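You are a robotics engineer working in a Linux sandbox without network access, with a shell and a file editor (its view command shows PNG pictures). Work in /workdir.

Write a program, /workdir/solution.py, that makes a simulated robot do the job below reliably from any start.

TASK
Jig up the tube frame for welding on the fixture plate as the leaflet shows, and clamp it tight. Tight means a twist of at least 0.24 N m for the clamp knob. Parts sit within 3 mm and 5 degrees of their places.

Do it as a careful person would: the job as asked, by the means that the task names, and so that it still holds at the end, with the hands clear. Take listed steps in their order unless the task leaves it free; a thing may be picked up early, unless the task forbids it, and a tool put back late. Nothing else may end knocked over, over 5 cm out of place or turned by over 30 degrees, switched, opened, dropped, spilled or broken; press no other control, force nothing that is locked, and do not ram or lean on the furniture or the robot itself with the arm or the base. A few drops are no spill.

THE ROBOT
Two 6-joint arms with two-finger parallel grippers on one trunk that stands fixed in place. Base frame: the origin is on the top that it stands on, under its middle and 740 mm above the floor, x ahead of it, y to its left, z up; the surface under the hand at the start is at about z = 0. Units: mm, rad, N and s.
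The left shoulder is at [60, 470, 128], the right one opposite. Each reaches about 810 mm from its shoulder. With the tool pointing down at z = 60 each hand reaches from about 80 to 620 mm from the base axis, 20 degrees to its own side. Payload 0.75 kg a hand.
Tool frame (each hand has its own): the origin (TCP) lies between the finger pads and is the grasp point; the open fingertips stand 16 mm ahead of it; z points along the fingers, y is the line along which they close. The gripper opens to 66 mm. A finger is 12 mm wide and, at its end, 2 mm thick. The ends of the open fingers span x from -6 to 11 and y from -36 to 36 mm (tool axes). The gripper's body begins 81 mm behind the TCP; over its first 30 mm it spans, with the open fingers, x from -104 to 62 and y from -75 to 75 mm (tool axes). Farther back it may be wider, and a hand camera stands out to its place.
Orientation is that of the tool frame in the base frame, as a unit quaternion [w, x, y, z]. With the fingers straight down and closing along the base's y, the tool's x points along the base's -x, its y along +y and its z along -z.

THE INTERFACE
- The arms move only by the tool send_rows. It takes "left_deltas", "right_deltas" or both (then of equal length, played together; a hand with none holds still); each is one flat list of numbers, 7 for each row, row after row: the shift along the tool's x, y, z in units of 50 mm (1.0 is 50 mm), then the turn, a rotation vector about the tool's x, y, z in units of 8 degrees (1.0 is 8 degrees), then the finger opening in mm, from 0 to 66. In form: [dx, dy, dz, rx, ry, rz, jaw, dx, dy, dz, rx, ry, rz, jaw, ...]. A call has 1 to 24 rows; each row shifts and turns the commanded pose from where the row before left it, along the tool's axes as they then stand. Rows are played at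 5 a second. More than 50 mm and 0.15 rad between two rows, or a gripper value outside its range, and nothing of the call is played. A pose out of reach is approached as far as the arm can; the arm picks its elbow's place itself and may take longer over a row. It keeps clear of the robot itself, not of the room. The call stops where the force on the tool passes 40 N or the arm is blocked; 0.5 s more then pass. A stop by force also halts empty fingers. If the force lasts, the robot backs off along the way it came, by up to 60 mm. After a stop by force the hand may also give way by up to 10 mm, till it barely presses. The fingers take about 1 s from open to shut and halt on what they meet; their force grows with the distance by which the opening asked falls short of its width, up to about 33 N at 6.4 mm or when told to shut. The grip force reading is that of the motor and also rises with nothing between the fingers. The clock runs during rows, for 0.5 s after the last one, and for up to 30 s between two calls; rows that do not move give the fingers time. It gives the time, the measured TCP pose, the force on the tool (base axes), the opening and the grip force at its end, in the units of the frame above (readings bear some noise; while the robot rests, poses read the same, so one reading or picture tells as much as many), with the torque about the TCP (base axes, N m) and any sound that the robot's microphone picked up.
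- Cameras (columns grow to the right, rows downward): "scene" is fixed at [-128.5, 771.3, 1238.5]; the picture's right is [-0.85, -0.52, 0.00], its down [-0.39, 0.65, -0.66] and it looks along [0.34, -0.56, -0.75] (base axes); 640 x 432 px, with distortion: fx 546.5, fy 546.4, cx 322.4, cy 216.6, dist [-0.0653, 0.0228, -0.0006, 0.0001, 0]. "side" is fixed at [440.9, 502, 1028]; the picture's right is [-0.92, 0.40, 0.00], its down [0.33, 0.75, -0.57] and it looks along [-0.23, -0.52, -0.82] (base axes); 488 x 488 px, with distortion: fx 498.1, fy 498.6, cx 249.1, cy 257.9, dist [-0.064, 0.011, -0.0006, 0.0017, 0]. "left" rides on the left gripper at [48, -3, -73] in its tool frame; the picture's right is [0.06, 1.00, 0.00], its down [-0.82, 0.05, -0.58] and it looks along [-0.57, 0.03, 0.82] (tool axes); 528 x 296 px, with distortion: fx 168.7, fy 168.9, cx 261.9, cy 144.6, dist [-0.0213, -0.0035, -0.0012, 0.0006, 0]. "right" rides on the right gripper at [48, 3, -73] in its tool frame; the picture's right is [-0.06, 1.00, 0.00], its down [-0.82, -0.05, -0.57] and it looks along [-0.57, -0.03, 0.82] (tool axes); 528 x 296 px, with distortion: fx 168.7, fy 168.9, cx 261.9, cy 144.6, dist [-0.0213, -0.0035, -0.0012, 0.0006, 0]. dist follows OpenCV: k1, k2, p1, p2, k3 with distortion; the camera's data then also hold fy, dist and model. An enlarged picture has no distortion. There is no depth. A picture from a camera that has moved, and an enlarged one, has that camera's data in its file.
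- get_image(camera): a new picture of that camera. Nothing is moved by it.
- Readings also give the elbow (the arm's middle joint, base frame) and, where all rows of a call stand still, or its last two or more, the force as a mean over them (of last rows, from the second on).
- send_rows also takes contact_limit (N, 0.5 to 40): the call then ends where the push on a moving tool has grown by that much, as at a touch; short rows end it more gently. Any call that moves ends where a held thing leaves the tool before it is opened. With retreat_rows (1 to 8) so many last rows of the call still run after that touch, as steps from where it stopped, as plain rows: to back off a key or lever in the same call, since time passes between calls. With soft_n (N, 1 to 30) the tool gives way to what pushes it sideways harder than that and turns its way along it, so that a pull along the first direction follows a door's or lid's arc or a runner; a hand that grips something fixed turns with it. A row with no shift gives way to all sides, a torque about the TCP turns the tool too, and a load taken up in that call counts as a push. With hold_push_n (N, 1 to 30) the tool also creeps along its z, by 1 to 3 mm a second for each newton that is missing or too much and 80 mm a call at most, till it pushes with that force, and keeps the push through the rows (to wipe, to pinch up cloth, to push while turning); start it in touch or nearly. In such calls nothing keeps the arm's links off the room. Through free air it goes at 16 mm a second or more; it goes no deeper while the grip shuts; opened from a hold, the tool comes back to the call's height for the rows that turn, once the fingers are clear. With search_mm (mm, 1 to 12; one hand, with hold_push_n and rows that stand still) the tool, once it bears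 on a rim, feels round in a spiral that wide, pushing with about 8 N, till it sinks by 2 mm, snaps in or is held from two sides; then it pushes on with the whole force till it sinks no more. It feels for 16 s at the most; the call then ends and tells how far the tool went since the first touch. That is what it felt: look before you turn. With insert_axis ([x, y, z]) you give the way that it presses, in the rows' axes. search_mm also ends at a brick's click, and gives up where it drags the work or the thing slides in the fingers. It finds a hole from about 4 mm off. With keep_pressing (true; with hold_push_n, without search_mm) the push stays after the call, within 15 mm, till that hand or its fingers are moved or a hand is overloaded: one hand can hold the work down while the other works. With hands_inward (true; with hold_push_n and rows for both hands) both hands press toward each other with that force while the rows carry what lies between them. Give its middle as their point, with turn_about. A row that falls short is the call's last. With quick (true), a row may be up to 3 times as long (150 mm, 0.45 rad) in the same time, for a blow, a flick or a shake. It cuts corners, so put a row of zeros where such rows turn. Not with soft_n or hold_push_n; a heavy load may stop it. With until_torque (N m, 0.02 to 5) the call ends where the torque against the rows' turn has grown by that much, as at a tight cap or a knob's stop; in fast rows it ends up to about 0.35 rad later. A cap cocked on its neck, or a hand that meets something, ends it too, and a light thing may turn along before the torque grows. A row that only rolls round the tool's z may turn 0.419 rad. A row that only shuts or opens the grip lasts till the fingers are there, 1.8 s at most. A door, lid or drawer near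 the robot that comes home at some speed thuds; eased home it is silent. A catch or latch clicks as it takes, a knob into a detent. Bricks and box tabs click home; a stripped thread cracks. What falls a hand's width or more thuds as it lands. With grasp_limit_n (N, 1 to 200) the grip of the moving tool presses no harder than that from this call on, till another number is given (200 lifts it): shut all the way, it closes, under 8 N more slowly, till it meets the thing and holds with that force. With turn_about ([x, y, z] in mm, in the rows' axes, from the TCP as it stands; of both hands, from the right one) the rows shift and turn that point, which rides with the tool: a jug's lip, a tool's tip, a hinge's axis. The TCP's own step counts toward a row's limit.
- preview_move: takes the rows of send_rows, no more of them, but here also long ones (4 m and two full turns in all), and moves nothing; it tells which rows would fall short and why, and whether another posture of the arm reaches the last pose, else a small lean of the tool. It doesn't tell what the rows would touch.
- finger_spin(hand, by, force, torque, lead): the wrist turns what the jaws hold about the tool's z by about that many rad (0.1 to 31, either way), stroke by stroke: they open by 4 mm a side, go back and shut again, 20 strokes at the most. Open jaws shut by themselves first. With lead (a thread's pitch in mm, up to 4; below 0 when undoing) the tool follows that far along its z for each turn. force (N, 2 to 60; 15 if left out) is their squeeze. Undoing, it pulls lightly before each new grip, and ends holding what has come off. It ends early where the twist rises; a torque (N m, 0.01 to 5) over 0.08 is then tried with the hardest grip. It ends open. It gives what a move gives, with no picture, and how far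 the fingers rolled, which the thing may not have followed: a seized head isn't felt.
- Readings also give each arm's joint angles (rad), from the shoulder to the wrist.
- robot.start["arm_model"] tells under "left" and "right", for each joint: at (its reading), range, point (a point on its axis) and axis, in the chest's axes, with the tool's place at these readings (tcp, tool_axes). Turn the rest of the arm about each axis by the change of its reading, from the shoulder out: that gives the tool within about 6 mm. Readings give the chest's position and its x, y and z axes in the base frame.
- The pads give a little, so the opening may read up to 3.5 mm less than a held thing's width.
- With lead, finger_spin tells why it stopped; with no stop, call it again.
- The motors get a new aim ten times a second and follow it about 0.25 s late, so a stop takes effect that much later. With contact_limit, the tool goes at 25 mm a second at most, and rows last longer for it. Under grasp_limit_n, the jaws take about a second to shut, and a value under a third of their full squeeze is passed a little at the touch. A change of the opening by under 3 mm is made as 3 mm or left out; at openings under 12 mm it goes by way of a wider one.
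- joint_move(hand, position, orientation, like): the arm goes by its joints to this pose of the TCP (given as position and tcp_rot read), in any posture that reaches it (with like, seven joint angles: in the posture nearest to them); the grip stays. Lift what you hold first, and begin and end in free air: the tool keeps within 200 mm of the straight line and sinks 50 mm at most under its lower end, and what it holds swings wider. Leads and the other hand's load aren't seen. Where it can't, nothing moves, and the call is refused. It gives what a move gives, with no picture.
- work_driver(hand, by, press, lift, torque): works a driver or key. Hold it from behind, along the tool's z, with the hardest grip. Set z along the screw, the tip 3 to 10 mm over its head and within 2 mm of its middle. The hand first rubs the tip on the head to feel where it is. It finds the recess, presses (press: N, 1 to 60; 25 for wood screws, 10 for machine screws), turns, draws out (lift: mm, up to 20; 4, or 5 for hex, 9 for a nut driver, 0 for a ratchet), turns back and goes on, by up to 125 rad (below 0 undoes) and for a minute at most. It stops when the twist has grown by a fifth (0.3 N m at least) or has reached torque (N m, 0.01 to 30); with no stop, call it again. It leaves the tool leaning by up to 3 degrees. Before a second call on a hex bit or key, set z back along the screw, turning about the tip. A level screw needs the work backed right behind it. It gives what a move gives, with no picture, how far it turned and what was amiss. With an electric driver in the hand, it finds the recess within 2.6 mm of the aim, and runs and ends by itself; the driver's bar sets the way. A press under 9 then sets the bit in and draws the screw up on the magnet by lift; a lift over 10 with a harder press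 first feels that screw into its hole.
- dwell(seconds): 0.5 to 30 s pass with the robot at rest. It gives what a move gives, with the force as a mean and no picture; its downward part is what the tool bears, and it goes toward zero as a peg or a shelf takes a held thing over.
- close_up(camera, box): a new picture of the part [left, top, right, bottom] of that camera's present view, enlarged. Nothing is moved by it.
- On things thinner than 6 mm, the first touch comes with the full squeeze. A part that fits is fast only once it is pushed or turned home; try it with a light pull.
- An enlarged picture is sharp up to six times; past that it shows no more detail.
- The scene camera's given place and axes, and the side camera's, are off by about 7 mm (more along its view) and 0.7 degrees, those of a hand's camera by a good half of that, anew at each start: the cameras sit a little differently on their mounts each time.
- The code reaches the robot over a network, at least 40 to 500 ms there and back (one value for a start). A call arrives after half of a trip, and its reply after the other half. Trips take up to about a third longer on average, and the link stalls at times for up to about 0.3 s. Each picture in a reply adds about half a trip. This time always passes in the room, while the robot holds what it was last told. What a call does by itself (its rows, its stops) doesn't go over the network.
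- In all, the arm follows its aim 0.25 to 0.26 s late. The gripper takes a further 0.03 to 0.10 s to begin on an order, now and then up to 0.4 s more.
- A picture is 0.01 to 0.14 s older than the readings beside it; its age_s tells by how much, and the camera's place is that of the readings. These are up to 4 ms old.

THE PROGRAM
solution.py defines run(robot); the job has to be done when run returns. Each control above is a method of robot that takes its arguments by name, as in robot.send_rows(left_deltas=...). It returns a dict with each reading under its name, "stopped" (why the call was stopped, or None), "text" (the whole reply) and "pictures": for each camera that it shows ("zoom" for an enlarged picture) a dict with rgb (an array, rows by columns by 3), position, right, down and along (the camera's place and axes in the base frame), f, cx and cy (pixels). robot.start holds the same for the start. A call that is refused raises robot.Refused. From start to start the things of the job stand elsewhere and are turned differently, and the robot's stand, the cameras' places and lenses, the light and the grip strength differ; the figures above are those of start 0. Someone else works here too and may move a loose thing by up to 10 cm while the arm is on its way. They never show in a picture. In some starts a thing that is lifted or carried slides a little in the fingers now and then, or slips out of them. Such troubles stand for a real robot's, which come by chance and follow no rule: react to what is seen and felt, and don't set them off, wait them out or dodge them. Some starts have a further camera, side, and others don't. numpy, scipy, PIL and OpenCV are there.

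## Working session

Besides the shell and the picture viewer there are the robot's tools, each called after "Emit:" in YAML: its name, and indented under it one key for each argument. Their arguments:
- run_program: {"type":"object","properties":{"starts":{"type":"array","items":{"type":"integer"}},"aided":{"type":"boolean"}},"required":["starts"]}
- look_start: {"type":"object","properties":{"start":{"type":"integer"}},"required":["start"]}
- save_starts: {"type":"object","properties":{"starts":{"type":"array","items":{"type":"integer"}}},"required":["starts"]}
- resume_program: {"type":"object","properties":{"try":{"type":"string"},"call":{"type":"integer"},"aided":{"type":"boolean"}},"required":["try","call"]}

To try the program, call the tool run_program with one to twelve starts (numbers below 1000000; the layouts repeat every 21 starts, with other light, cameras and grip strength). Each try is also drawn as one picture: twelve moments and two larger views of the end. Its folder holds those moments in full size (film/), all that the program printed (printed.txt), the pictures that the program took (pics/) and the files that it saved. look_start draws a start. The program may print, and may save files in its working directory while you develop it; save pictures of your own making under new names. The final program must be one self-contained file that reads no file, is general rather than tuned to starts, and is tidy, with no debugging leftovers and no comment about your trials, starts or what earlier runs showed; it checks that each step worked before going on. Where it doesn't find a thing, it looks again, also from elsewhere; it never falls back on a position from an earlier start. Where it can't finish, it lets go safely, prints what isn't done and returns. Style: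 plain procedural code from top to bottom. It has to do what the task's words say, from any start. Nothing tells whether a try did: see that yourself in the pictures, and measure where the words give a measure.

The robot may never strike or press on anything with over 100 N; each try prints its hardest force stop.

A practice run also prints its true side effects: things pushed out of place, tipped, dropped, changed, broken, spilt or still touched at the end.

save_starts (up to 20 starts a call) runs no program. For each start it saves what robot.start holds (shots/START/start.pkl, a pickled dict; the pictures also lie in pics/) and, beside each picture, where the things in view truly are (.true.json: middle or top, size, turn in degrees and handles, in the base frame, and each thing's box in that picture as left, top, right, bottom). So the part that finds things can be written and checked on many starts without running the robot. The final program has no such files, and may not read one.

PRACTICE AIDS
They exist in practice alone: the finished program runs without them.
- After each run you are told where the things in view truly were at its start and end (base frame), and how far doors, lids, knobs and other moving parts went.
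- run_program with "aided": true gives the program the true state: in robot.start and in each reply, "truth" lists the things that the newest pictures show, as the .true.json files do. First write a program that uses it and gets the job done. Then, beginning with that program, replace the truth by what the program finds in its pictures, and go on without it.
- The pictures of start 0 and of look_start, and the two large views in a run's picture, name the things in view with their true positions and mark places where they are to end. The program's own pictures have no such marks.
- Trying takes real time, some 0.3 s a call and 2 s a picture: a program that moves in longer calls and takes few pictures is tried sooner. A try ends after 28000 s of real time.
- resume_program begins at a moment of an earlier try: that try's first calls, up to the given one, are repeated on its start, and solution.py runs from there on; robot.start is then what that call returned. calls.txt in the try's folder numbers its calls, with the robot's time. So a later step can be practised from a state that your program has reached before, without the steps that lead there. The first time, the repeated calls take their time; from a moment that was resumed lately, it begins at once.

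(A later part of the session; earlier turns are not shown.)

```bash
cd /workdir && cat dev_common.py && cat src/a_base.py
```

```text
import pickle, time
np.set_printoptions(suppress=True, linewidth=200, precision=2)
LOG = []; CALLS = []; TAG = ['']
def d6(T): return six_of(T)*[1,1,1,57.3,57.3,57.3]
KIND={'round stop':'stop','fence bar':'fence','clamp strap':'strap','clamp knob':'knob','long tube':'long tube','short tube':'short tube'}
def truth_things(T):
    T=T['things'] if isinstance(T,dict) else T
    return [thing(KIND[t['name']],shift(*t['centre'][:2],t['foot_top_z'][1])@turn(z=t['yaw']+(90 if t['name']=='fence bar' else 0))) for t in T if t['name'] in KIND]
def keep(name, view, **k):
    d = dict(vars(view)); d['image'] = np.round(view.image**(1/2.2)*255).astype(np.uint8); d.update(k); d['name'] = name; d['call']=len(CALLS)
    LOG.append(d)
_play, _look = play, look
def play(arm, aims, jaw=None, **o):
    try: r = _play(arm, aims, jaw, **o)
    except Trouble as t:
        DEBUG('TROUBLE', arm.name, str(t)[:90], where(arm)[:3, 3], arm.gap, 'rows %d' % len(aims), np.array(arm.robot.last.get(arm.name+'_force',[0])), np.array(arm.robot.last.get(arm.name+'_moment',[0]))*10, arm.robot.said[arm.robot.said.find("out of reach")-60:][:330] if "out of reach" in arm.robot.said else "".replace('\n',' ')); raise
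    CALLS.append(dict(tag=TAG[0], arm=arm.name, aim=aims[-1], n=len(aims), angles=arm.angles, true=where(arm), o=o, lag=arm.lag.copy(), r={k: v for k, v in r.items() if k not in ('pictures', 'truth')}))
    return r
def look(arm, box=None):
    v = _look(arm, box); keep(TAG[0], v, arm=arm.name, tool=where(arm), truth=arm.robot.last.get('truth'), n=arm.robot.n); return v
EXTRA = {}
class Counting:
    def __init__(s, robot): s.r = robot; s.n = 0; s.start = robot.start; s.Refused = robot.Refused
    def __getattr__(s, name):
        def call(**k):
            s.n += 1
            s.last = getattr(s.r, name)(**k)
            if name=='send_rows': s.said = s.last['text']
            return s.last
        return call
def save_state(job, step):
    robot = job.right.robot
    for a in (job.left, job.right): a.robot = None
    for p in job.placed: p.number=[s is p.step for s in STEPS].index(True)
    pickle.dump((job, robot.n), open('state_%02d.pkl' % step, 'wb'))
    for a in (job.left, job.right): a.robot = robot
    EXTRA.update(plate=job.plate.pose, right=job.right.calibration, left=job.left.calibration)
    DEBUG('STATE', str(step), 'call %d' % robot.n)
def upgrade(job):
    for t in job.loose+job.placed+[job.plate]: t.solids=SHAPES[t.kind].solids
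    if not hasattr(job,'fixed'):
        job.fixed=[job.plate]+rack_under(job.loose);job.astray=None;job.shaken=False;job.ready=True
        for k,p in enumerate(job.placed): p.number=k;p.tight=True
    for p in job.placed: p.step=STEPS[p.number]
    if not hasattr(job,'failed'):
        job.failed=[];job.trying=None;job.left.wall=shift(y=-700);job.right.wall=shift(400,job.right.wall)@turn(z=heading(job.plate.pose))
def load_state(robot, run, step):
    job, robot.n = pickle.load(open('/workdir/runs/%s/state_%02d.pkl' % (run, step), 'rb'))
    for a in (job.left, job.right): a.robot = robot
    upgrade(job)
    EXTRA.update(plate=job.plate.pose, right=job.right.calibration, left=job.left.calibration)
    return job
_put=put_in_place;SAVED=set();UNTIL=[99]
def put_in_place(job,step):
    k=[s is step for s in STEPS].index(True);TAG[0]=step.kind
    if k>=UNTIL[0]: print('until');raise Halt
    if k not in SAVED:
        SAVED.add(k);save_state(job,k)
        if k==0 and len(job.loose)!=17: print(len(job.loose),'found')
    _put(job,step)
def run(robot):
    try:
        experiment(Counting(robot))
    except Halt: pass
    except Exception as e:
        import traceback; print('CRASH', traceback.format_exc()[-120:] if isinstance(e, Trouble) else traceback.format_exc()[-400:])
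    finally:
        pickle.dump({'log': LOG, 'extra': robot.start, 'calls': CALLS, 'more': EXTRA}, open('log.pkl', 'wb'))
VERB = {'examine','grasp','grip','trim','lower','wiggle','seated','sits'}
NOTES = []
def DEBUG(tag, kind, *a):
    s = ''
    for x in a:
        if isinstance(x, SimpleNamespace): s += ' sh%.2f n%d' % (x.share, x.count); LOG[-1].setdefault('fits', []).append((kind, x.pose))
        elif isinstance(x, list): s += ' #%d' % (len(LOG) - 1)
        elif isinstance(x, np.ndarray): s += ' [' + ' '.join('%.1f' % e for e in x) + ']'
        else: s += ' %.1f' % x if isinstance(x, float) else ' %s' % x
    NOTES.append('%d %s %s%s' % (len(CALLS), tag, kind, s))
    open('notes.txt', 'a').write(NOTES[-1] + '\n')

class Halt(BaseException): pass
TR=[50]
def ON_TROUBLE(job, trouble):
    DEBUG('FAIL', TAG[0], str(trouble)[:80], 'call %d' % job.right.robot.n)
    if job.ready: save_state(job, TR[0]);TR[0]+=1
    r = job.right.robot.close_up(camera='scene', box=[200, 70, 540, 300]); v = view_of(r['pictures']['zoom']); keep('scene', v, truth=r.get('truth'))

DROP={'on':None,'rng':np.random.default_rng(1)}
_play2=play
def play(arm, aims, jaw=None, **o):
    if DROP['on'] and arm.held and len(aims)>=7 and np.linalg.norm(aims[-1][:2,3]-aims[0][:2,3])>70 and DROP['on'](arm):
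        i=int(DROP['rng'].integers(2,len(aims)-3));rows=[]
        for k,aim in enumerate(aims[:i+2][:24]):
            step=six_of(inverse(arm.aim)@aim);arm.aim=aim
            rows+=[*(step[:3]/50),*(np.degrees(step[3:])/8),0 if k<min(i,22) else arm.gap+12]
        take_reading(arm,arm.robot.send_rows(**{arm.name+'_deltas':[float(v) for v in rows]}))
        DEBUG('DROPPED',arm.held.kind,held_pose(arm)[:3,3])
        return _play2(arm,[arm.aim]*2,0)
    return _play2(arm,aims,jaw,**o)
_on=ON_TROUBLE;SAME={}
def ON_TROUBLE(job, trouble):
    _on(job,trouble);k=len(job.placed);SAME[k]=SAME.get(k,0)+1
    if SAME[k]>=6: print('stuck');raise Halt
import itertools
from types import SimpleNamespace

import cv2
import numpy as np
from scipy import ndimage
from scipy.optimize import least_squares
from scipy.spatial import ConvexHull
from scipy.spatial.transform import Rotation


# ---------------------------------------------------------------- poses

DOWN = np.diag([-1.0, 1.0, -1.0, 1.0])


def pose(rotation, position):
    matrix = np.eye(4)
    matrix[:3, :3], matrix[:3, 3] = rotation, position
    return matrix


def shift(x=0.0, y=0.0, z=0.0):
    return pose(np.eye(3), (x, y, z))


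def rotation_of(vector):
    return cv2.Rodrigues(np.asarray(vector, float))[0]


def vector_of(rotation):
    """The rotation vector of a rotation of less than half a turn."""
    skew = np.array([rotation[2, 1] - rotation[1, 2], rotation[0, 2] - rotation[2, 0],
                     rotation[1, 0] - rotation[0, 1]]) / 2
    sine = np.linalg.norm(skew)
    angle = np.arctan2(sine, (np.trace(rotation[:3, :3]) - 1) / 2)
    return skew if sine < 1e-9 else skew * angle / sine


def turn(x=0.0, y=0.0, z=0.0):
    """A pose that only turns, by a rotation vector in degrees."""
    return pose(rotation_of(np.radians([x, y, z])), 0)


def nudge(six):
    return pose(rotation_of(six[3:]), six[:3])


def six_of(matrix):
    return np.r_[matrix[:3, 3], vector_of(matrix)]


def inverse(matrix):
    return pose(matrix[:3, :3].T, -matrix[:3, :3].T @ matrix[:3, 3])


def carry(matrix, points):
    return np.asarray(points, float) @ matrix[:3, :3].T + matrix[:3, 3]


def heading(matrix):
    return np.degrees(np.arctan2(matrix[1, 0], matrix[0, 0]))


def facing(tool):
    return heading(tool @ DOWN)


def upright(matrix):
    return matrix[2, 2] > np.cos(np.radians(4))


def wrap(degrees, period=360):
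    return (degrees + period / 2) % period - period / 2


def squared_up(rotation):
    left, _, right = np.linalg.svd(rotation)
    return left @ right


def hand_pose(position, yaw=0.0, pitch=0.0, roll=0.0):
    """The tool pointing down; a positive pitch leans its top away from the camera's side."""
    return shift(*position) @ turn(z=yaw) @ turn(y=pitch) @ turn(x=roll) @ DOWN


# ---------------------------------------------------------------- the arms

JOINTS = [0, 1, 3, 4, 5, 6]
LOWEST, HIGHEST = np.array([-1.5, -1.78, 0.3, -3, 0.3, -2.95]), np.array([1.315, 1.18, 3, 3, 2.15, 2.95])
# What a plan leaves unused of each joint's range (rad), and of the room between the arm and the wall or its own body (mm).
SPARE = np.array([0.01, 0.05, 0.3, 0.05, 0.05, 0.1, 8])
OPEN = 66.0
# How far each joint stays off its command (rad): by friction after it has turned down (first row) and up (second row),
# and by the arm's weight.
LAG = np.outer([1, -1], [2.4, 15.0, 7.7, 1.5, 3.0, 2.1]) / 1000
DROOP = np.array([0.0, 12.6, 8.3, 10.0, 0.0, 0.0]) / 1000
HOME = {"left": hand_pose((300, 440, 240)), "right": hand_pose((300, -400, 240))}

# What is calibrated for each arm, with the spread expected of it.
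OFFSETS, SAG, MOUNT, STAND = slice(0, 6), slice(6, 12), slice(12, 18), slice(18, 22)
CALIBRATION_SPREAD = np.r_[np.radians([0.001, 1, 1, 3, 3, 3]), np.radians([0.001, 0.5, 0.5, 0.5, 0.5, 0.001]),
                           3, 3, 5, np.radians([0.3, 0.3, 0.3]), 40, 40, 4, 0.1]


class Trouble(Exception):
    """A step that could not be done."""


def make_arm(robot, name):
    model = robot.start["arm_model"][name]
    chest = np.array(robot.start["chest position"]) * [0, 0, 1]
    axes = np.array(model["axis"])[JOINTS]
    arm = SimpleNamespace(
        robot=robot, name=name, rest=np.array(model["at"])[JOINTS],
        points=np.array(model["point"])[JOINTS] + chest,
        axes=axes / np.linalg.norm(axes, axis=1)[:, None],
        tool=pose(squared_up(np.array(model["tool_axes"]).T), np.array(model["tcp"]) + chest),
        calibration=np.zeros(22), sightings=[], greys=np.zeros((0, 3)),
        jaw=OPEN, held=None, trim=np.eye(4), lag=LAG.copy(), wall=shift(y=-700))
    take_reading(arm, robot.start)
    arm.aim = arm.read
    arm.lens = view_of(robot.start["pictures"][name])
    arm.mount = inverse(arm.read) @ arm.lens.pose
    return arm


def chain(arm, angles):
    """The tool's pose at these joint angles, and how each joint moves it."""
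    matrix, points, axes = np.eye(4), [], []
    for point, axis, angle in zip(arm.points, arm.axes, angles - arm.rest):
        points.append(carry(matrix, point))
        axes.append(matrix[:3, :3] @ axis)
        rotation = rotation_of(axis * angle)
        matrix = matrix @ pose(rotation, point - rotation @ point)
    matrix = matrix @ arm.tool
    return matrix, np.r_[np.cross(axes, matrix[:3, 3] - np.array(points)).T, np.array(axes).T]


def levers(arm, angles):
    return -chain(arm, angles)[1][2] / 300


def true_tool(arm, angles, calibration=None):
    """Where the tool truly is when the motors read these angles."""
    known = arm.calibration if calibration is None else calibration
    x, y, z, yaw = known[STAND]
    return nudge([x, y, z, 0, 0, yaw]) @ chain(arm, angles + known[OFFSETS] + known[SAG] * levers(arm, angles))[0]


def miss(goal, actual):
    return np.r_[goal[:3, 3] - actual[:3, 3], vector_of(goal[:3, :3] @ actual[:3, :3].T)]


def from_wall(arm, points):
    return carry(inverse(arm.wall), points)[..., 1]


def angles_for(arm, goal, spare=SPARE):
    """Joint angles that bring the tool to a pose with so much to spare of each joint's range,
    or None where it is out of reach or the arm meets the wall."""
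    side = 1 if arm.name == "right" else -1
    wrist = carry(goal, [0, 0, -200])
    bearing = np.arctan2(*(wrist - arm.points[1])[1::-1])
    angles = np.array([side * bearing, 0, 1.7, 0, 1.4, side * (bearing - np.radians(facing(goal)))])
    for _ in range(40):
        error = miss(goal, arm.trim @ true_tool(arm, angles))
        if np.abs(error * [1, 1, 1, 200, 200, 200]).max() < 0.01:
            knee = arm.points[1] + carry(turn(z=side * np.degrees(angles[0])), [300 * np.sin(angles[1]), 0, 0])
            left_over = np.r_[np.minimum(angles - LOWEST, HIGHEST - angles), min(from_wall(arm, [knee, wrist]) - [48, 50])]
            return angles if (left_over > spare).all() else None
        step = np.linalg.lstsq(chain(arm, angles)[1], error, rcond=None)[0]
        angles = angles + step / max(1, np.abs(step).max() / 0.3)
    return None


def within_reach(arm, goal):
    """The pose, drawn away from the shoulder or toward the arm's home as far as it takes to be reached."""
    ways = [goal[:2, 3] - arm.points[1][:2], miss(HOME[arm.name], goal)[:2]]
    for distance, way in itertools.product(range(0, 200, 10), ways):
        drawn = shift(*way * distance / (np.linalg.norm(way) + 1e-6)) @ goal
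        if angles_for(arm, drawn) is not None:
            return drawn
    raise Trouble("a pose is out of the %s arm's reach" % arm.name)


def take_reading(arm, reply):
    """Keep a reply's readings; the joint angles are sharpened with the finer reading of the tool."""
    arm.read = pose(Rotation.from_quat(np.roll(reply[arm.name + "_tcp_rot"], -1)).as_matrix(), reply[arm.name + "_position"])
    angles = np.array(reply[arm.name + "_joint angles"])[JOINTS]
    matrix, jacobian = chain(arm, angles)
    weight = np.array([10, 10, 10, 1200, 1200, 1200])
    arm.angles = angles + np.linalg.lstsq(np.r_[jacobian * weight[:, None], np.eye(6) * 2000],
                                          np.r_[miss(arm.read, matrix) * weight, np.zeros(6)], rcond=None)[0]
    arm.gap = reply[arm.name + "_finger_gap"]
    arm.push, arm.twist = reply[arm.name + "_force"][2], reply[arm.name + "_moment"][2]


def anchor(arm):
    """Give the arm its commanded pose outright: at the start and after a stop, it is known only roughly."""
    quaternion = np.roll(Rotation.from_matrix(arm.aim[:3, :3]).as_quat(), 1)
    try:
        take_reading(arm, arm.robot.joint_move(hand=arm.name, position=arm.aim[:3, 3].tolist(), orientation=quaternion.tolist(),
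                                               like=np.insert(arm.angles, 2, 0).tolist()))
    except arm.robot.Refused as refused:
        DEBUG("anchor", arm.name, str(refused))


def where(arm):
    return arm.trim @ true_tool(arm, arm.angles)


def between(first, second, share):
    """A pose on the straight way between two; the wrist never turns through its stop."""
    turned = (1 - share) * vector_of(first @ DOWN) + share * vector_of(second @ DOWN)
    return pose(rotation_of(turned), (1 - share) * first[:3, 3] + share * second[:3, 3]) @ DOWN


def rows_for(arm, aims):
    """The rows that lead from the present command through these commanded poses, as an argument of a call."""
    steps = [six_of(inverse(before) @ aim) for before, aim in zip([arm.aim] + aims, aims)]
    return {arm.name + "_deltas": [float(value) for step in steps for value in (*step[:3] / 50, *np.degrees(step[3:]) / 8, arm.jaw)]}


def play(arm, aims, jaw=None, **options):
    """Send commanded poses, one to a row. Gives the last reply."""
    arm.jaw = arm.jaw if jaw is None else float(jaw)
    for first in range(0, len(aims), 24):
        batch = aims[first:first + 24]
        reply = arm.robot.send_rows(**rows_for(arm, batch), **options)
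        arm.aim = batch[-1]
        take_reading(arm, reply)
        if reply["stopped"]:
            arm.aim = arm.read
        elif "out of reach" in reply["text"]:
            arm.aim = arm.read
            anchor(arm)
            raise Trouble("the %s arm fell short of a pose" % arm.name)
        if arm.held and arm.gap < 2 * SIZES[arm.held.kind][1] - 9:
            part, arm.held = arm.held, None
            part.pose = held_pose(arm)
            raise Trouble("the %s slipped out of the fingers" % part.kind)
        if reply["stopped"]:
            if "the torque grew" in reply["stopped"]:
                break
            raise Trouble(reply["stopped"])
    return reply


def steps_to(first, second, pace):
    distance = np.linalg.norm(second[:3, 3] - first[:3, 3])
    angle = np.linalg.norm(vector_of(second @ DOWN) - vector_of(first @ DOWN))
    count = int(max(1, np.ceil(distance / pace), np.ceil(angle / min(0.14, pace / 160))))
    return [between(first, second, (k + 1) / count) for k in range(count)]


def command_for(arm, angles, way):
    """The command that brings each joint to its angle against its friction, coming the given way (-1 to 1)."""
    lag = (arm.lag[0] * (1 - way) + arm.lag[1] * (1 + way)) / 2 + DROOP * levers(arm, angles)
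    return chain(arm, angles - lag)[0]


def clear_of_body(arm, goal, spare):
    """Whether the robot finds that the hand keeps off its own trunk and shoulder in this pose."""
    inward = min((post - carry(goal, [0, 0, -100])[:2] for post in (arm.points[0][:2], np.zeros(2))), key=np.linalg.norm)
    if np.linalg.norm(inward) > 230:
        return True
    aim = shift(*inward * spare[-1] / np.linalg.norm(inward)) @ command_for(arm, angles_for(arm, goal, 0), 0)
    aims = [hand_pose(HOME[arm.name][:3, 3], yaw) for yaw in (facing(arm.aim) / 2, facing(aim) / 2)] + [shift(z=60) @ aim, aim]
    return "no clear posture" not in arm.robot.preview_move(**rows_for(arm, aims))["text"]


def move(arm, *goals, pace=40, jaw=None, rest=1, learn=True):
    """Go through true poses along straight lines, leading each joint by what its friction holds back."""
    aims, angles = [arm.aim], arm.angles
    for goal in goals:
        start, angles = angles, angles_for(arm, goal, 0)
        if angles is None:
            raise Trouble("a pose is out of the %s arm's reach" % arm.name)
        way = np.clip((angles - start) / 0.0007, -1, 1)
        if pace < 20:
            aims += steps_to(aims[-1], command_for(arm, start, way), 40)
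        aims += steps_to(aims[-1], command_for(arm, angles, way), pace)
        aims += aims[-1:] * (rest if goal is goals[-1] else 1)
    reply = play(arm, aims[1:], jaw)
    if learn and rest:
        for row, sign in enumerate((-1, 1)):
            arm.lag[row] += (way == sign) * 0.4 * (arm.angles - angles)
        arm.lag = np.clip(arm.lag, LAG - 0.012, LAG + 0.012)
    return reply
```

```bash
cd /workdir && cat src/b_vision.py src/c_parts.py src/d_calib.py
```

```text
# ---------------------------------------------------------------- pictures

def camera_pose(picture):
    axes = np.array([picture["right"], picture["down"], picture["along"]]).T
    return pose(squared_up(axes), picture["position"])


def view_of(picture):
    """A picture in linear light, in which blur does not shift an edge, with its camera's data."""
    return SimpleNamespace(
        image=(picture["rgb"].astype(np.float32) / 255) ** 2.2, pose=camera_pose(picture),
        focal=np.array([picture["f"], picture.get("fy", picture["f"])]),
        middle=np.array([picture["cx"], picture["cy"]]) - 0.5,
        lens=np.array(picture.get("dist", np.zeros(5)), float), fingers=[])


def look(arm, box=None):
    """A view from the hand's camera, or an enlarged part of it, with the camera's true pose."""
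    if box is None:
        view = view_of(arm.robot.get_image(camera=arm.name)["pictures"][arm.name])
    else:
        view = view_of(arm.robot.close_up(camera=arm.name, box=[int(edge) for edge in box])["pictures"]["zoom"])
    view.angles, view.gap = arm.angles, arm.gap
    view.read = inverse(chain(arm, arm.angles)[0]) @ view.pose
    return locate_view(arm, view)


def look_at(arm, points, margin=6):
    """An enlarged view that holds these points of the base frame, as far as the camera sees them."""
    lens = SimpleNamespace(**vars(arm.lens))
    lens.pose = where(arm) @ arm.mount @ nudge(arm.calibration[MOUNT])
    size = np.array(lens.image.shape[1::-1])
    pixels = np.clip(project(lens, points), 0, size)
    half = size * np.clip(((np.ptp(pixels, axis=0) + 2 * margin) / size).max(), 1 / 6, 0.95) / 2
    middle = np.clip((pixels.min(0) + pixels.max(0)) / 2, half, size - half)
    return look(arm, np.r_[middle - half, middle + half].round())


def locate_view(arm, view):
    view.white = np.median(arm.greys, axis=0) if len(arm.greys) else np.zeros(3)
    view.mount = arm.mount @ nudge(arm.calibration[MOUNT])
    view.pose = arm.trim @ true_tool(arm, view.angles) @ view.read @ nudge(arm.calibration[MOUNT])
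    view.fingers = [(inverse(view.mount) @ turn(z=side) @ shift(y=view.gap / 2), solid)
                    for side in (0, 180) for solid in FINGER]
    return view


def to_pixels(view, local):
    depth = np.maximum(local[..., 2], 1.0)
    x, y = local[..., 0] / depth, local[..., 1] / depth
    k1, k2, p1, p2, k3 = view.lens
    square = np.minimum(x * x + y * y, 4.5)
    gain = 1 + square * (k1 + square * (k2 + square * k3))
    bent = np.stack([x * gain + 2 * p1 * x * y + p2 * (square + 2 * x * x),
                     y * gain + p1 * (square + 2 * y * y) + 2 * p2 * x * y], -1)
    return bent * view.focal + view.middle


def project(view, points):
    return to_pixels(view, carry(inverse(view.pose), points))


def in_frame(view, pixels, margin):
    height, width = view.image.shape[:2]
    return ((pixels >= margin) & (pixels <= np.array([width, height]) - 1 - margin)).all(-1)


def sample(image, pixels):
    pixels = pixels.astype(np.float32)
    return cv2.remap(image, pixels[..., 0], pixels[..., 1], cv2.INTER_LINEAR, borderMode=cv2.BORDER_REPLICATE)


# ---------------------------------------------------------------- shapes

def solid_of(corners):
    """A convex solid, as the planes that bound it."""
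    return np.unique(ConvexHull(corners).equations.round(6), axis=0)


def skin_of(corners):
    """Points spread over the outside of a convex solid, each with the normal there times its share of the area."""
    hull = ConvexHull(corners)
    triangles = corners[hull.simplices]
    areas = np.linalg.norm(np.cross(*(triangles[:, 1:] - triangles[:, :1]).swapaxes(0, 1)), axis=1) / 2
    count = 300
    chosen = np.searchsorted(np.cumsum(areas), (np.arange(count) + 0.5) * hull.area / count)
    mix = np.random.default_rng(0).dirichlet((1, 1, 1), count)
    return np.c_[(mix[..., None] * triangles[chosen]).sum(1), hull.equations[chosen, :3] * hull.area / count]


def block(half_x, half_y, low, high):
    return np.array(list(itertools.product((-half_x, half_x), (-half_y, half_y), (low, high))), float)


def circle(radius, z, x=0.0, y=0.0, count=32):
    """Points along an edge: each row holds a point and the edge's direction there."""
    angle = (np.arange(count) + 0.5) * 2 * np.pi / count
    cos, sin = np.cos(angle), np.sin(angle)
    return np.c_[x + radius * cos, y + radius * sin, np.full(count, z), -sin, cos, np.zeros(count)]


def drum(radius, low, high, x=0.0):
    return np.r_[circle(radius, low, x, count=16), circle(radius, high, x, count=16)][:, :3]


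def segment(start, end, spacing=2.5):
    start, end = np.array(start, float), np.array(end, float)
    length = np.linalg.norm(end - start)
    share = np.linspace(1.5, length - 1.5, max(2, int(length / spacing)))[:, None] / length
    return np.c_[start + share * (end - start), np.tile((end - start) / length, (len(share), 1))]


def rectangle(half_x, half_y, z):
    return np.concatenate([segment((-half_x, side * half_y, z), (half_x, side * half_y, z), 3.0) for side in (-1, 1)]
                          + [segment((side * half_x, -half_y, z), (side * half_x, half_y, z), 1.5) for side in (-1, 1)])


def flanks(eye, radius, low, high, x=0.0):
    """The two lines along which an upright cylinder is outlined, seen from the eye."""
    distance = np.hypot(eye[0] - x, eye[1])
    if distance < 1.2 * radius:
        return np.zeros((0, 6))
    angles = np.arctan2(eye[1], eye[0] - x) + np.arccos(radius / distance) * np.array([-1, 1])
    feet = np.c_[x + radius * np.cos(angles), radius * np.sin(angles)]
    return np.concatenate([segment((*foot, low), (*foot, high), 1.5) for foot in feet])


def blocked(eye, points, solid, margin):
    """Which of the points the solid, grown by the margin, hides from the eye."""
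    room = margin - solid[:, 3] - solid[:, :3] @ eye
    rate = (points - eye) @ solid[:, :3].T
    reach = room / np.where(np.abs(rate) < 1e-9, 1e-9, rate)
    enter = np.where(rate < -1e-9, reach, 0).max(1)
    return enter < np.where(rate >= -1e-9, reach, 1).min(1).clip(max=1)


def visible(view, points, others, margin=1.0):
    """Which points (base frame) are in the picture, with neither a finger nor one of the others in front."""
    local = carry(inverse(view.pose), points)
    seen = in_frame(view, to_pixels(view, local), 3) & (local[:, 2] > 20)
    screens = [(view.pose @ place, solid, 1.5) for place, solid in view.fingers]
    screens += [(other.pose, solid, margin) for other in others for solid in other.solids]
    for place, solid, grown in screens:
        back = inverse(place)
        seen[seen] = ~blocked(carry(back, view.pose[:3, 3]), carry(back, points[seen]), solid, grown)
    return seen


def edges_in_view(view, kind, place, others):
    """The edge points of a thing, in its own frame, that this view can see."""
    shape = SHAPES[kind]
    eye = carry(inverse(place), view.pose[:3, 3])
    edges = np.concatenate([shape.edges] + [flanks(eye, *cylinder) for cylinder in shape.cylinders])
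    for solid in shape.solids:
        edges = edges[~blocked(eye, edges[:, :3], solid, -0.15)]
    return edges[visible(view, carry(place, edges[:, :3]), others)]


# ---------------------------------------------------------------- fitting shapes to pictures

def contrast_across(view, local, ahead, reach):
    """Pixels of edge points, their normals, steps along these and the picture's slope and level there."""
    pixels = to_pixels(view, local)
    along = to_pixels(view, ahead) - pixels
    normals = along[:, ::-1] * [1, -1] / (np.linalg.norm(along, axis=1)[:, None] + 1e-9)
    steps = np.arange(-reach - 2.5, reach + 2.6, 0.5)
    profile = sample(view.image, pixels[:, None] + steps[None, :, None] * normals[:, None])
    slope = np.linalg.norm(ndimage.gaussian_filter1d(profile, 1.7, axis=1, order=1), axis=2) * 2
    level = np.linalg.norm(ndimage.gaussian_filter1d(profile, 3.0, axis=1), axis=2) + 0.015
    return pixels, normals, steps, slope, level


def nearest_edges(view, local, ahead, reach):
    """For each point the best edge across it within reach (pixels): place, normal and clearness."""
    pixels, normals, steps, slope, level = contrast_across(view, local, ahead, reach)
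    inner = slope[:, 1:-1]
    peak = (inner >= slope[:, :-2]) & (inner > slope[:, 2:]) & (np.abs(steps[1:-1]) <= reach)
    clear = np.where(peak, np.clip((inner / level[:, 1:-1] - 0.025) / 0.12, 0, 1), 0)
    best = (clear * np.exp(-(steps[1:-1] / reach) ** 2)).argmax(1)
    rows = np.arange(len(best))
    before, at, after = slope[rows, best], slope[rows, best + 1], slope[rows, best + 2]
    offset = steps[best + 1] + 0.25 * np.clip((before - after) / np.minimum(before - 2 * at + after, -1e-9), -1, 1)
    return pixels + normals * offset[:, None], normals, clear[rows, best]


def fit_pose(views, kind, start, spread, others=(), reaches=(2.5, 1.5, 1.0, 0.6, 0.4), expected=None, about=np.eye(4)):
    """Fit a thing's edges to the views. The spread (mm and degrees, about a frame that is given in the thing's own)
    says how far it may lie from the expected pose; the reaches (mm) say how far its edges are sought, round by round."""
    expected = start if expected is None else expected
    seen_from = np.array([six_of(inverse(about) @ nudge(step) @ about) for step in np.eye(6) * 1e-4]).T / 1e-4
    stiffness = seen_from.T / np.r_[spread[:3], np.radians(spread[3:])] ** 2 @ seen_from
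    place, result = start, SimpleNamespace(pose=start, share=0.0, count=0, information=np.zeros((6, 6)), marks=[])
    for reach in reaches:
        marks = []
        for view in views:
            edges = edges_in_view(view, kind, place, others)
            if len(edges):
                local = inverse(view.pose) @ place
                points = carry(local, edges[:, :3])
                scale = view.focal[0] / np.median(points[:, 2])
                span = max(1.5, round(2 * reach * scale) / 2)
                marks.append((view, edges[:, :3], span,
                              *nearest_edges(view, points, carry(local, edges[:, :3] + 0.1 * edges[:, 3:]), span)))
        if not marks:
            return result
        spans = np.concatenate([np.full(len(mark[1]), mark[2]) for mark in marks])
        clear = np.concatenate([mark[5] for mark in marks])
        for _ in range(3):
            errors = edge_errors(marks, place)
            slopes = np.array([(errors - edge_errors(marks, place @ nudge(step))) / step.sum()
                               for step in np.diag([0.01] * 3 + [1e-4] * 3)]).T
            weights = clear / (1 + (3 * errors / spans) ** 2) ** 2 / (0.6 * spans) ** 2
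            information = (slopes.T * weights) @ slopes
            pull = (slopes.T * weights) @ errors - stiffness @ six_of(inverse(expected) @ place)
            place = place @ nudge(np.linalg.solve(information + stiffness, pull))
        good = (clear > 0.15) & (np.abs(errors) < 0.6 * spans)
        result = SimpleNamespace(pose=place, share=good.mean(), count=good.sum(), information=information, marks=marks)
    return result


def edge_errors(marks, place):
    return np.concatenate([((found - project(view, carry(place, points))) * normals).sum(1)
                           for view, points, _, found, normals, _ in marks])


def from_above(view, corner, size, z, grain, others=()):
    """The view laid onto a level plane (rows along x, columns along y), and where it shows that plane."""
    grid = np.stack(np.meshgrid(*[corner[k] + grain * np.arange(int(size[k] / grain)) for k in (0, 1)], [z],
                                indexing="ij"), -1)[:, :, 0]
    coarse = grid[::2, ::2]
    seen = visible(view, coarse.reshape(-1, 3), others, 2).reshape(coarse.shape[:2])
    seen = seen.repeat(2, 0).repeat(2, 1)[:grid.shape[0], :grid.shape[1]]
    return sample(view.image, project(view, grid)), seen


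# ---------------------------------------------------------------- the things of the job

PLATE_TOP, RACK_TOP = 32.0, 20.0
HOLES = np.array([(x, y, 0.0) for x in range(-100, 101, 50) for y in range(-125, 126, 50)])
BUSHES = (HOLES[:, 0] == 0) & (np.abs(HOLES[:, 1]) == 75)

FINGER = [solid_of([(x, y, z) for back, front, thick, z in levels for x in (back, front) for y in (0, thick)])
          for levels in ([(-2, 11, 2, 16), (-22, 25, 22, -45)], [(-25, 29, 23, -42), (-25, 29, 26, -85)])]


def lobes(radius, z):
    """An outline of the knob's six-lobed head."""
    angle = (np.arange(48) + 0.5) * np.pi / 24
    points = [np.c_[np.cos(at), np.sin(at), 0 * at] * (radius * (1 + np.cos(6 * at) / 15))[:, None]
              for at in (angle, angle + 0.01)]
    ahead = points[1] - points[0]
    return np.c_[points[0] + [0, 0, z], ahead / np.linalg.norm(ahead, axis=1)[:, None]]


def shape_of(bodies, edges=(), cylinders=()):
    """A thing made of convex bodies, of which the first has the thing's own colour."""
    return SimpleNamespace(solids=[solid_of(body) for body in bodies], skin=skin_of(bodies[0]),
                           edges=np.concatenate([np.zeros((0, 6)), *edges]), cylinders=cylinders)


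def bar(half_x, half_y, height, marks=(), pins=()):
    return shape_of([block(half_x, half_y, -height, 0), *pins], [rectangle(half_x, half_y, 0), *marks])


# The origin of each thing is the middle of its top, and its x runs along its length.
SHAPES = {
    "plate": shape_of([block(125, 150, -PLATE_TOP, -1.2)],
                      [circle(9.5 if bush else 8.17, 0, x, y, 20) for (x, y, _), bush in zip(HOLES, BUSHES)]),
    "socket": shape_of([block(80, 20, -50, 0)]),
    "stop": shape_of([drum(11.9, -20, -1.5), drum(7.8, -33, -20)],
                     [circle(10.5, 0), circle(12, -1.5), circle(12, -20), circle(7.9, -33, count=20)],
                     [(12, -19, -2), (7.9, -33, -21)]),
    "fence": bar(75, 12, 13, [circle(5, 0, x, count=24) for x in (-50, 50)], [drum(7.8, -27, -13, x) for x in (-50, 50)]),
    "long tube": bar(112, 12, 25),
    "short tube": bar(62, 12, 25),
    "strap": bar(85, 11, 10, [circle(5.85, 0)]),
    "knob": shape_of([np.r_[drum(13.9, -13, 0), drum(16.7, -13, -3)], np.r_[drum(8, -24, -13), drum(10, -27, -24)],
                      np.r_[drum(4.6, -64.5, -27), drum(3.2, -67.7, -64)]]
                     + [carry(turn(z=yaw), np.r_[drum(7, -13, -3, -12.1), drum(7, -13, -3, 12.1)]) for yaw in (0, 60, 120)],
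                     [lobes(15.05, 0), lobes(18, -3), lobes(18, -13), circle(10.3, -27), circle(4.7, -64.6), circle(3.3, -67.8)],
                     [(4.85, -63, -30)]),
}


def thing(kind, place, score=1.0):
    return SimpleNamespace(kind=kind, pose=place, score=score, solids=SHAPES[kind].solids)


# ---------------------------------------------------------------- finding the plate and calibrating the arms

BENCH_CORNER, BENCH_SIZE = np.array([40.0, -640.0]), np.array([560.0, 940.0])


def spot_plate(view):
    """The plate's pose from its grid of holes, or None unless all four sides of the grid are seen."""
    top, seen = from_above(view, BENCH_CORNER, BENCH_SIZE, PLATE_TOP, 2)
    grey = np.log(top + 0.004).mean(2)
    dark = seen * (ndimage.gaussian_filter(grey, 6) - ndimage.gaussian_filter(grey, 2))
    near = ndimage.gaussian_filter(ndimage.maximum_filter(np.clip(dark, 0.1, 0.4), 5), 1.5)
    best_score = 0
    for yaw, scale in itertools.product(range(-45, 46, 3), (0.92, 0.96, 1, 1.04, 1.08)):
        offsets = np.round(carry(turn(z=yaw), HOLES[~BUSHES])[:, :2] * scale / 2).astype(int)
        score = sum(np.roll(near, -offset, (0, 1)) for offset in offsets)[50:-50, 60:-60]
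        if score.max() > best_score:
            middle = np.add(np.unravel_index(score.argmax(), score.shape), (50, 60))
            best_score, cells = score.max(), middle + offsets
            guess = shift(*(BENCH_CORNER + 2 * middle), PLATE_TOP) @ turn(z=yaw)
    holes, spots = [], []
    for hole, cell in zip(HOLES[~BUSHES], cells):
        patch = dark[max(cell[0] - 6, 0):cell[0] + 7, max(cell[1] - 6, 0):cell[1] + 7]
        if patch.shape == (13, 13) and patch[1:-1, 1:-1].max() >= max(patch.max(), 0.2):
            holes.append(hole)
            spots.append([*(BENCH_CORNER + 2 * (cell - 6 + np.unravel_index(patch.argmax(), patch.shape))), PLATE_TOP])
    if len(holes) < 16:
        return None
    holes, pixels = np.array(holes), project(view, spots)
    fit = least_squares(lambda six: (project(view, carry(guess @ nudge(six), holes)) - pixels).ravel(),
                        np.zeros(6), loss="cauchy", x_scale=[1, 1, 1, 0.003, 0.003, 0.003])
    holes = holes[np.hypot(*fit.fun.reshape(-1, 2).T) < 2]
    sides = [(holes[:, axis] == end).sum() for axis, end in ((0, -100), (0, 100), (1, -125), (1, 125))]
    return guess @ nudge(fit.x) if min(sides) >= 2 else None


def search_shift(views, kind, start, moves, others):
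    """Of the given small moves of a thing, the pose whose edges lie best on those of the views."""
    scores = np.zeros(len(moves))
    for view in views:
        edges = edges_in_view(view, kind, start, others)
        edges = edges[::1 + len(edges) // 200]
        soft = cv2.GaussianBlur(view.image, (0, 0), 1.3)
        level = np.linalg.norm(cv2.GaussianBlur(view.image, (0, 0), 2.5), axis=2, keepdims=True) + 0.015
        slope_y, slope_x = [slope / level for slope in np.gradient(soft, axis=(0, 1))]
        if len(edges):
            places = inverse(view.pose) @ start @ np.array(moves)
            pixels, ahead = [to_pixels(view, points @ places[:, :3, :3].transpose(0, 2, 1) + places[:, None, :3, 3])
                             for points in (edges[:, :3], edges[:, :3] + 0.1 * edges[:, 3:])]
            along = (ahead - pixels) / (np.linalg.norm(ahead - pixels, axis=2, keepdims=True) + 1e-9)
            across = sample(slope_x, pixels) * along[..., 1:] - sample(slope_y, pixels) * along[..., :1]
            scores += (np.tanh(np.linalg.norm(across, axis=2) / 0.12) * in_frame(view, pixels, 1)).sum(1)
    return start @ moves[scores.argmax()]


def sight_plate(arm, plate, view, start, others=(), doubt=0.0):
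    """Fit the plate in a view and keep what that tells about the arm. Gives whether it was seen."""
    if doubt:
        steps = np.arange(-doubt, doubt + 0.1, 1.5)
        start = search_shift([view], "plate", start, [shift(x, y) for x in steps for y in steps], others)
    reaches = (4, 3, 2, 1.5, 1, 0.7) if doubt else (1.5, 1, 0.7)
    fit = fit_pose([view], "plate", start, np.array([3, 3, 3, 1, 1, 1]) * (3 if doubt else 0.5), others, reaches)
    if fit.count < 40 or fit.share < 0.6:
        return False
    floor = np.diag(np.r_[np.full(3, 0.12), np.radians([0.03] * 3)] ** 2)
    doubts = np.linalg.inv(fit.information + np.eye(6) * 1e-4) + floor
    arm.sightings.append((view.angles, view.read, inverse(view.pose) @ fit.pose, np.linalg.cholesky(np.linalg.inv(doubts)).T))
    between_holes = carry(fit.pose, list(itertools.product(range(-75, 76, 50), range(-100, 101, 50), [0])))
    pixels = project(view, between_holes[visible(view, between_holes, others)])
    greys = np.log(sample(cv2.blur(view.image, (5, 5)), pixels[None])[0] + 0.002)
    arm.greys = np.r_[arm.greys, greys - greys[:, 1:2]]
    recalibrate(arm, plate)
    return True


def recalibrate(arm, plate):
    """Find the joint offsets, sag, camera mount and stand that explain all sightings of the plate."""
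    def errors(known):
        rows = [weight @ six_of(inverse(true_tool(arm, angles, known) @ read @ nudge(known[MOUNT]) @ seen) @ plate.pose)
                for angles, read, seen, weight in arm.sightings]
        return np.concatenate(rows + [known / CALIBRATION_SPREAD])

    arm.calibration = least_squares(errors, arm.calibration, x_scale=CALIBRATION_SPREAD, max_nfev=6).x


# Poses from which each arm sights the plate: the tool's place from the plate's middle, then yaw, pitch and roll.
SIGHTS = {
    "right": [((-45, 0, 130), 0, 0, 0), ((0, 0, 70), 0, 25, 0), ((0, -70, 70), 90, -15, 0), ((70, -70, 70), 90, 20, 0),
              ((-60, 80, 70), -90, 20, 0), ((-60, -60, 70), 0, -25, -20), ((20, 80, 70), 0, 0, 20)],
    "left": [((-20, 170, 150), -90, -15, 0), ((0, 150, 70), -90, -25, 0), ((-50, 150, 70), -20, 0, -20),
             ((30, 170, 70), -140, -10, 15), ((0, 170, 80), -90, 0, 0), ((-70, 140, 70), 10, 10, -25)]}


def find_plate(arm):
    """Look for the plate from above the bench, and from elsewhere if need be."""
    for position in ((220, -215, 280), (160, -200, 280), (280, -200, 260), (220, -130, 250), (220, -300, 280)):
        move(arm, hand_pose(position), rest=2)
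        view = look(arm)
        seen = spot_plate(view)
        if seen is not None:
            plate = thing("plate", shift(*seen[:2, 3], PLATE_TOP) @ turn(z=heading(seen)))
            if sight_plate(arm, plate, view, seen, doubt=3):
                return plate
    raise Trouble("the fixture plate was not found")


def calibrate(arm, plate):
    """Sight the plate from several sides to learn where the arm's tool and camera truly are."""
    for offset, *angles in SIGHTS[arm.name]:
        goal = hand_pose(plate.pose[:3, 3] + offset, *angles)
        if angles_for(arm, goal) is not None:
            move(arm, goal, rest=2)
            if arm.sightings:
                sight_plate(arm, plate, look(arm, (100, 0, 428, 184)), plate.pose, doubt=12)
            else:
                view = look(arm)
                seen = spot_plate(view)
                if seen is not None:
                    sight_plate(arm, plate, view, seen, doubt=3)
    if len(arm.sightings) < 3:
        raise Trouble("the %s arm could not be calibrated on the plate" % arm.name)
    if arm.name == "right":
        x, y, z, yaw = arm.calibration[STAND]
        plate.pose = inverse(nudge([x, y, 0, 0, 0, yaw])) @ plate.pose
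        arm.calibration[STAND] = 0, 0, z, 0
```

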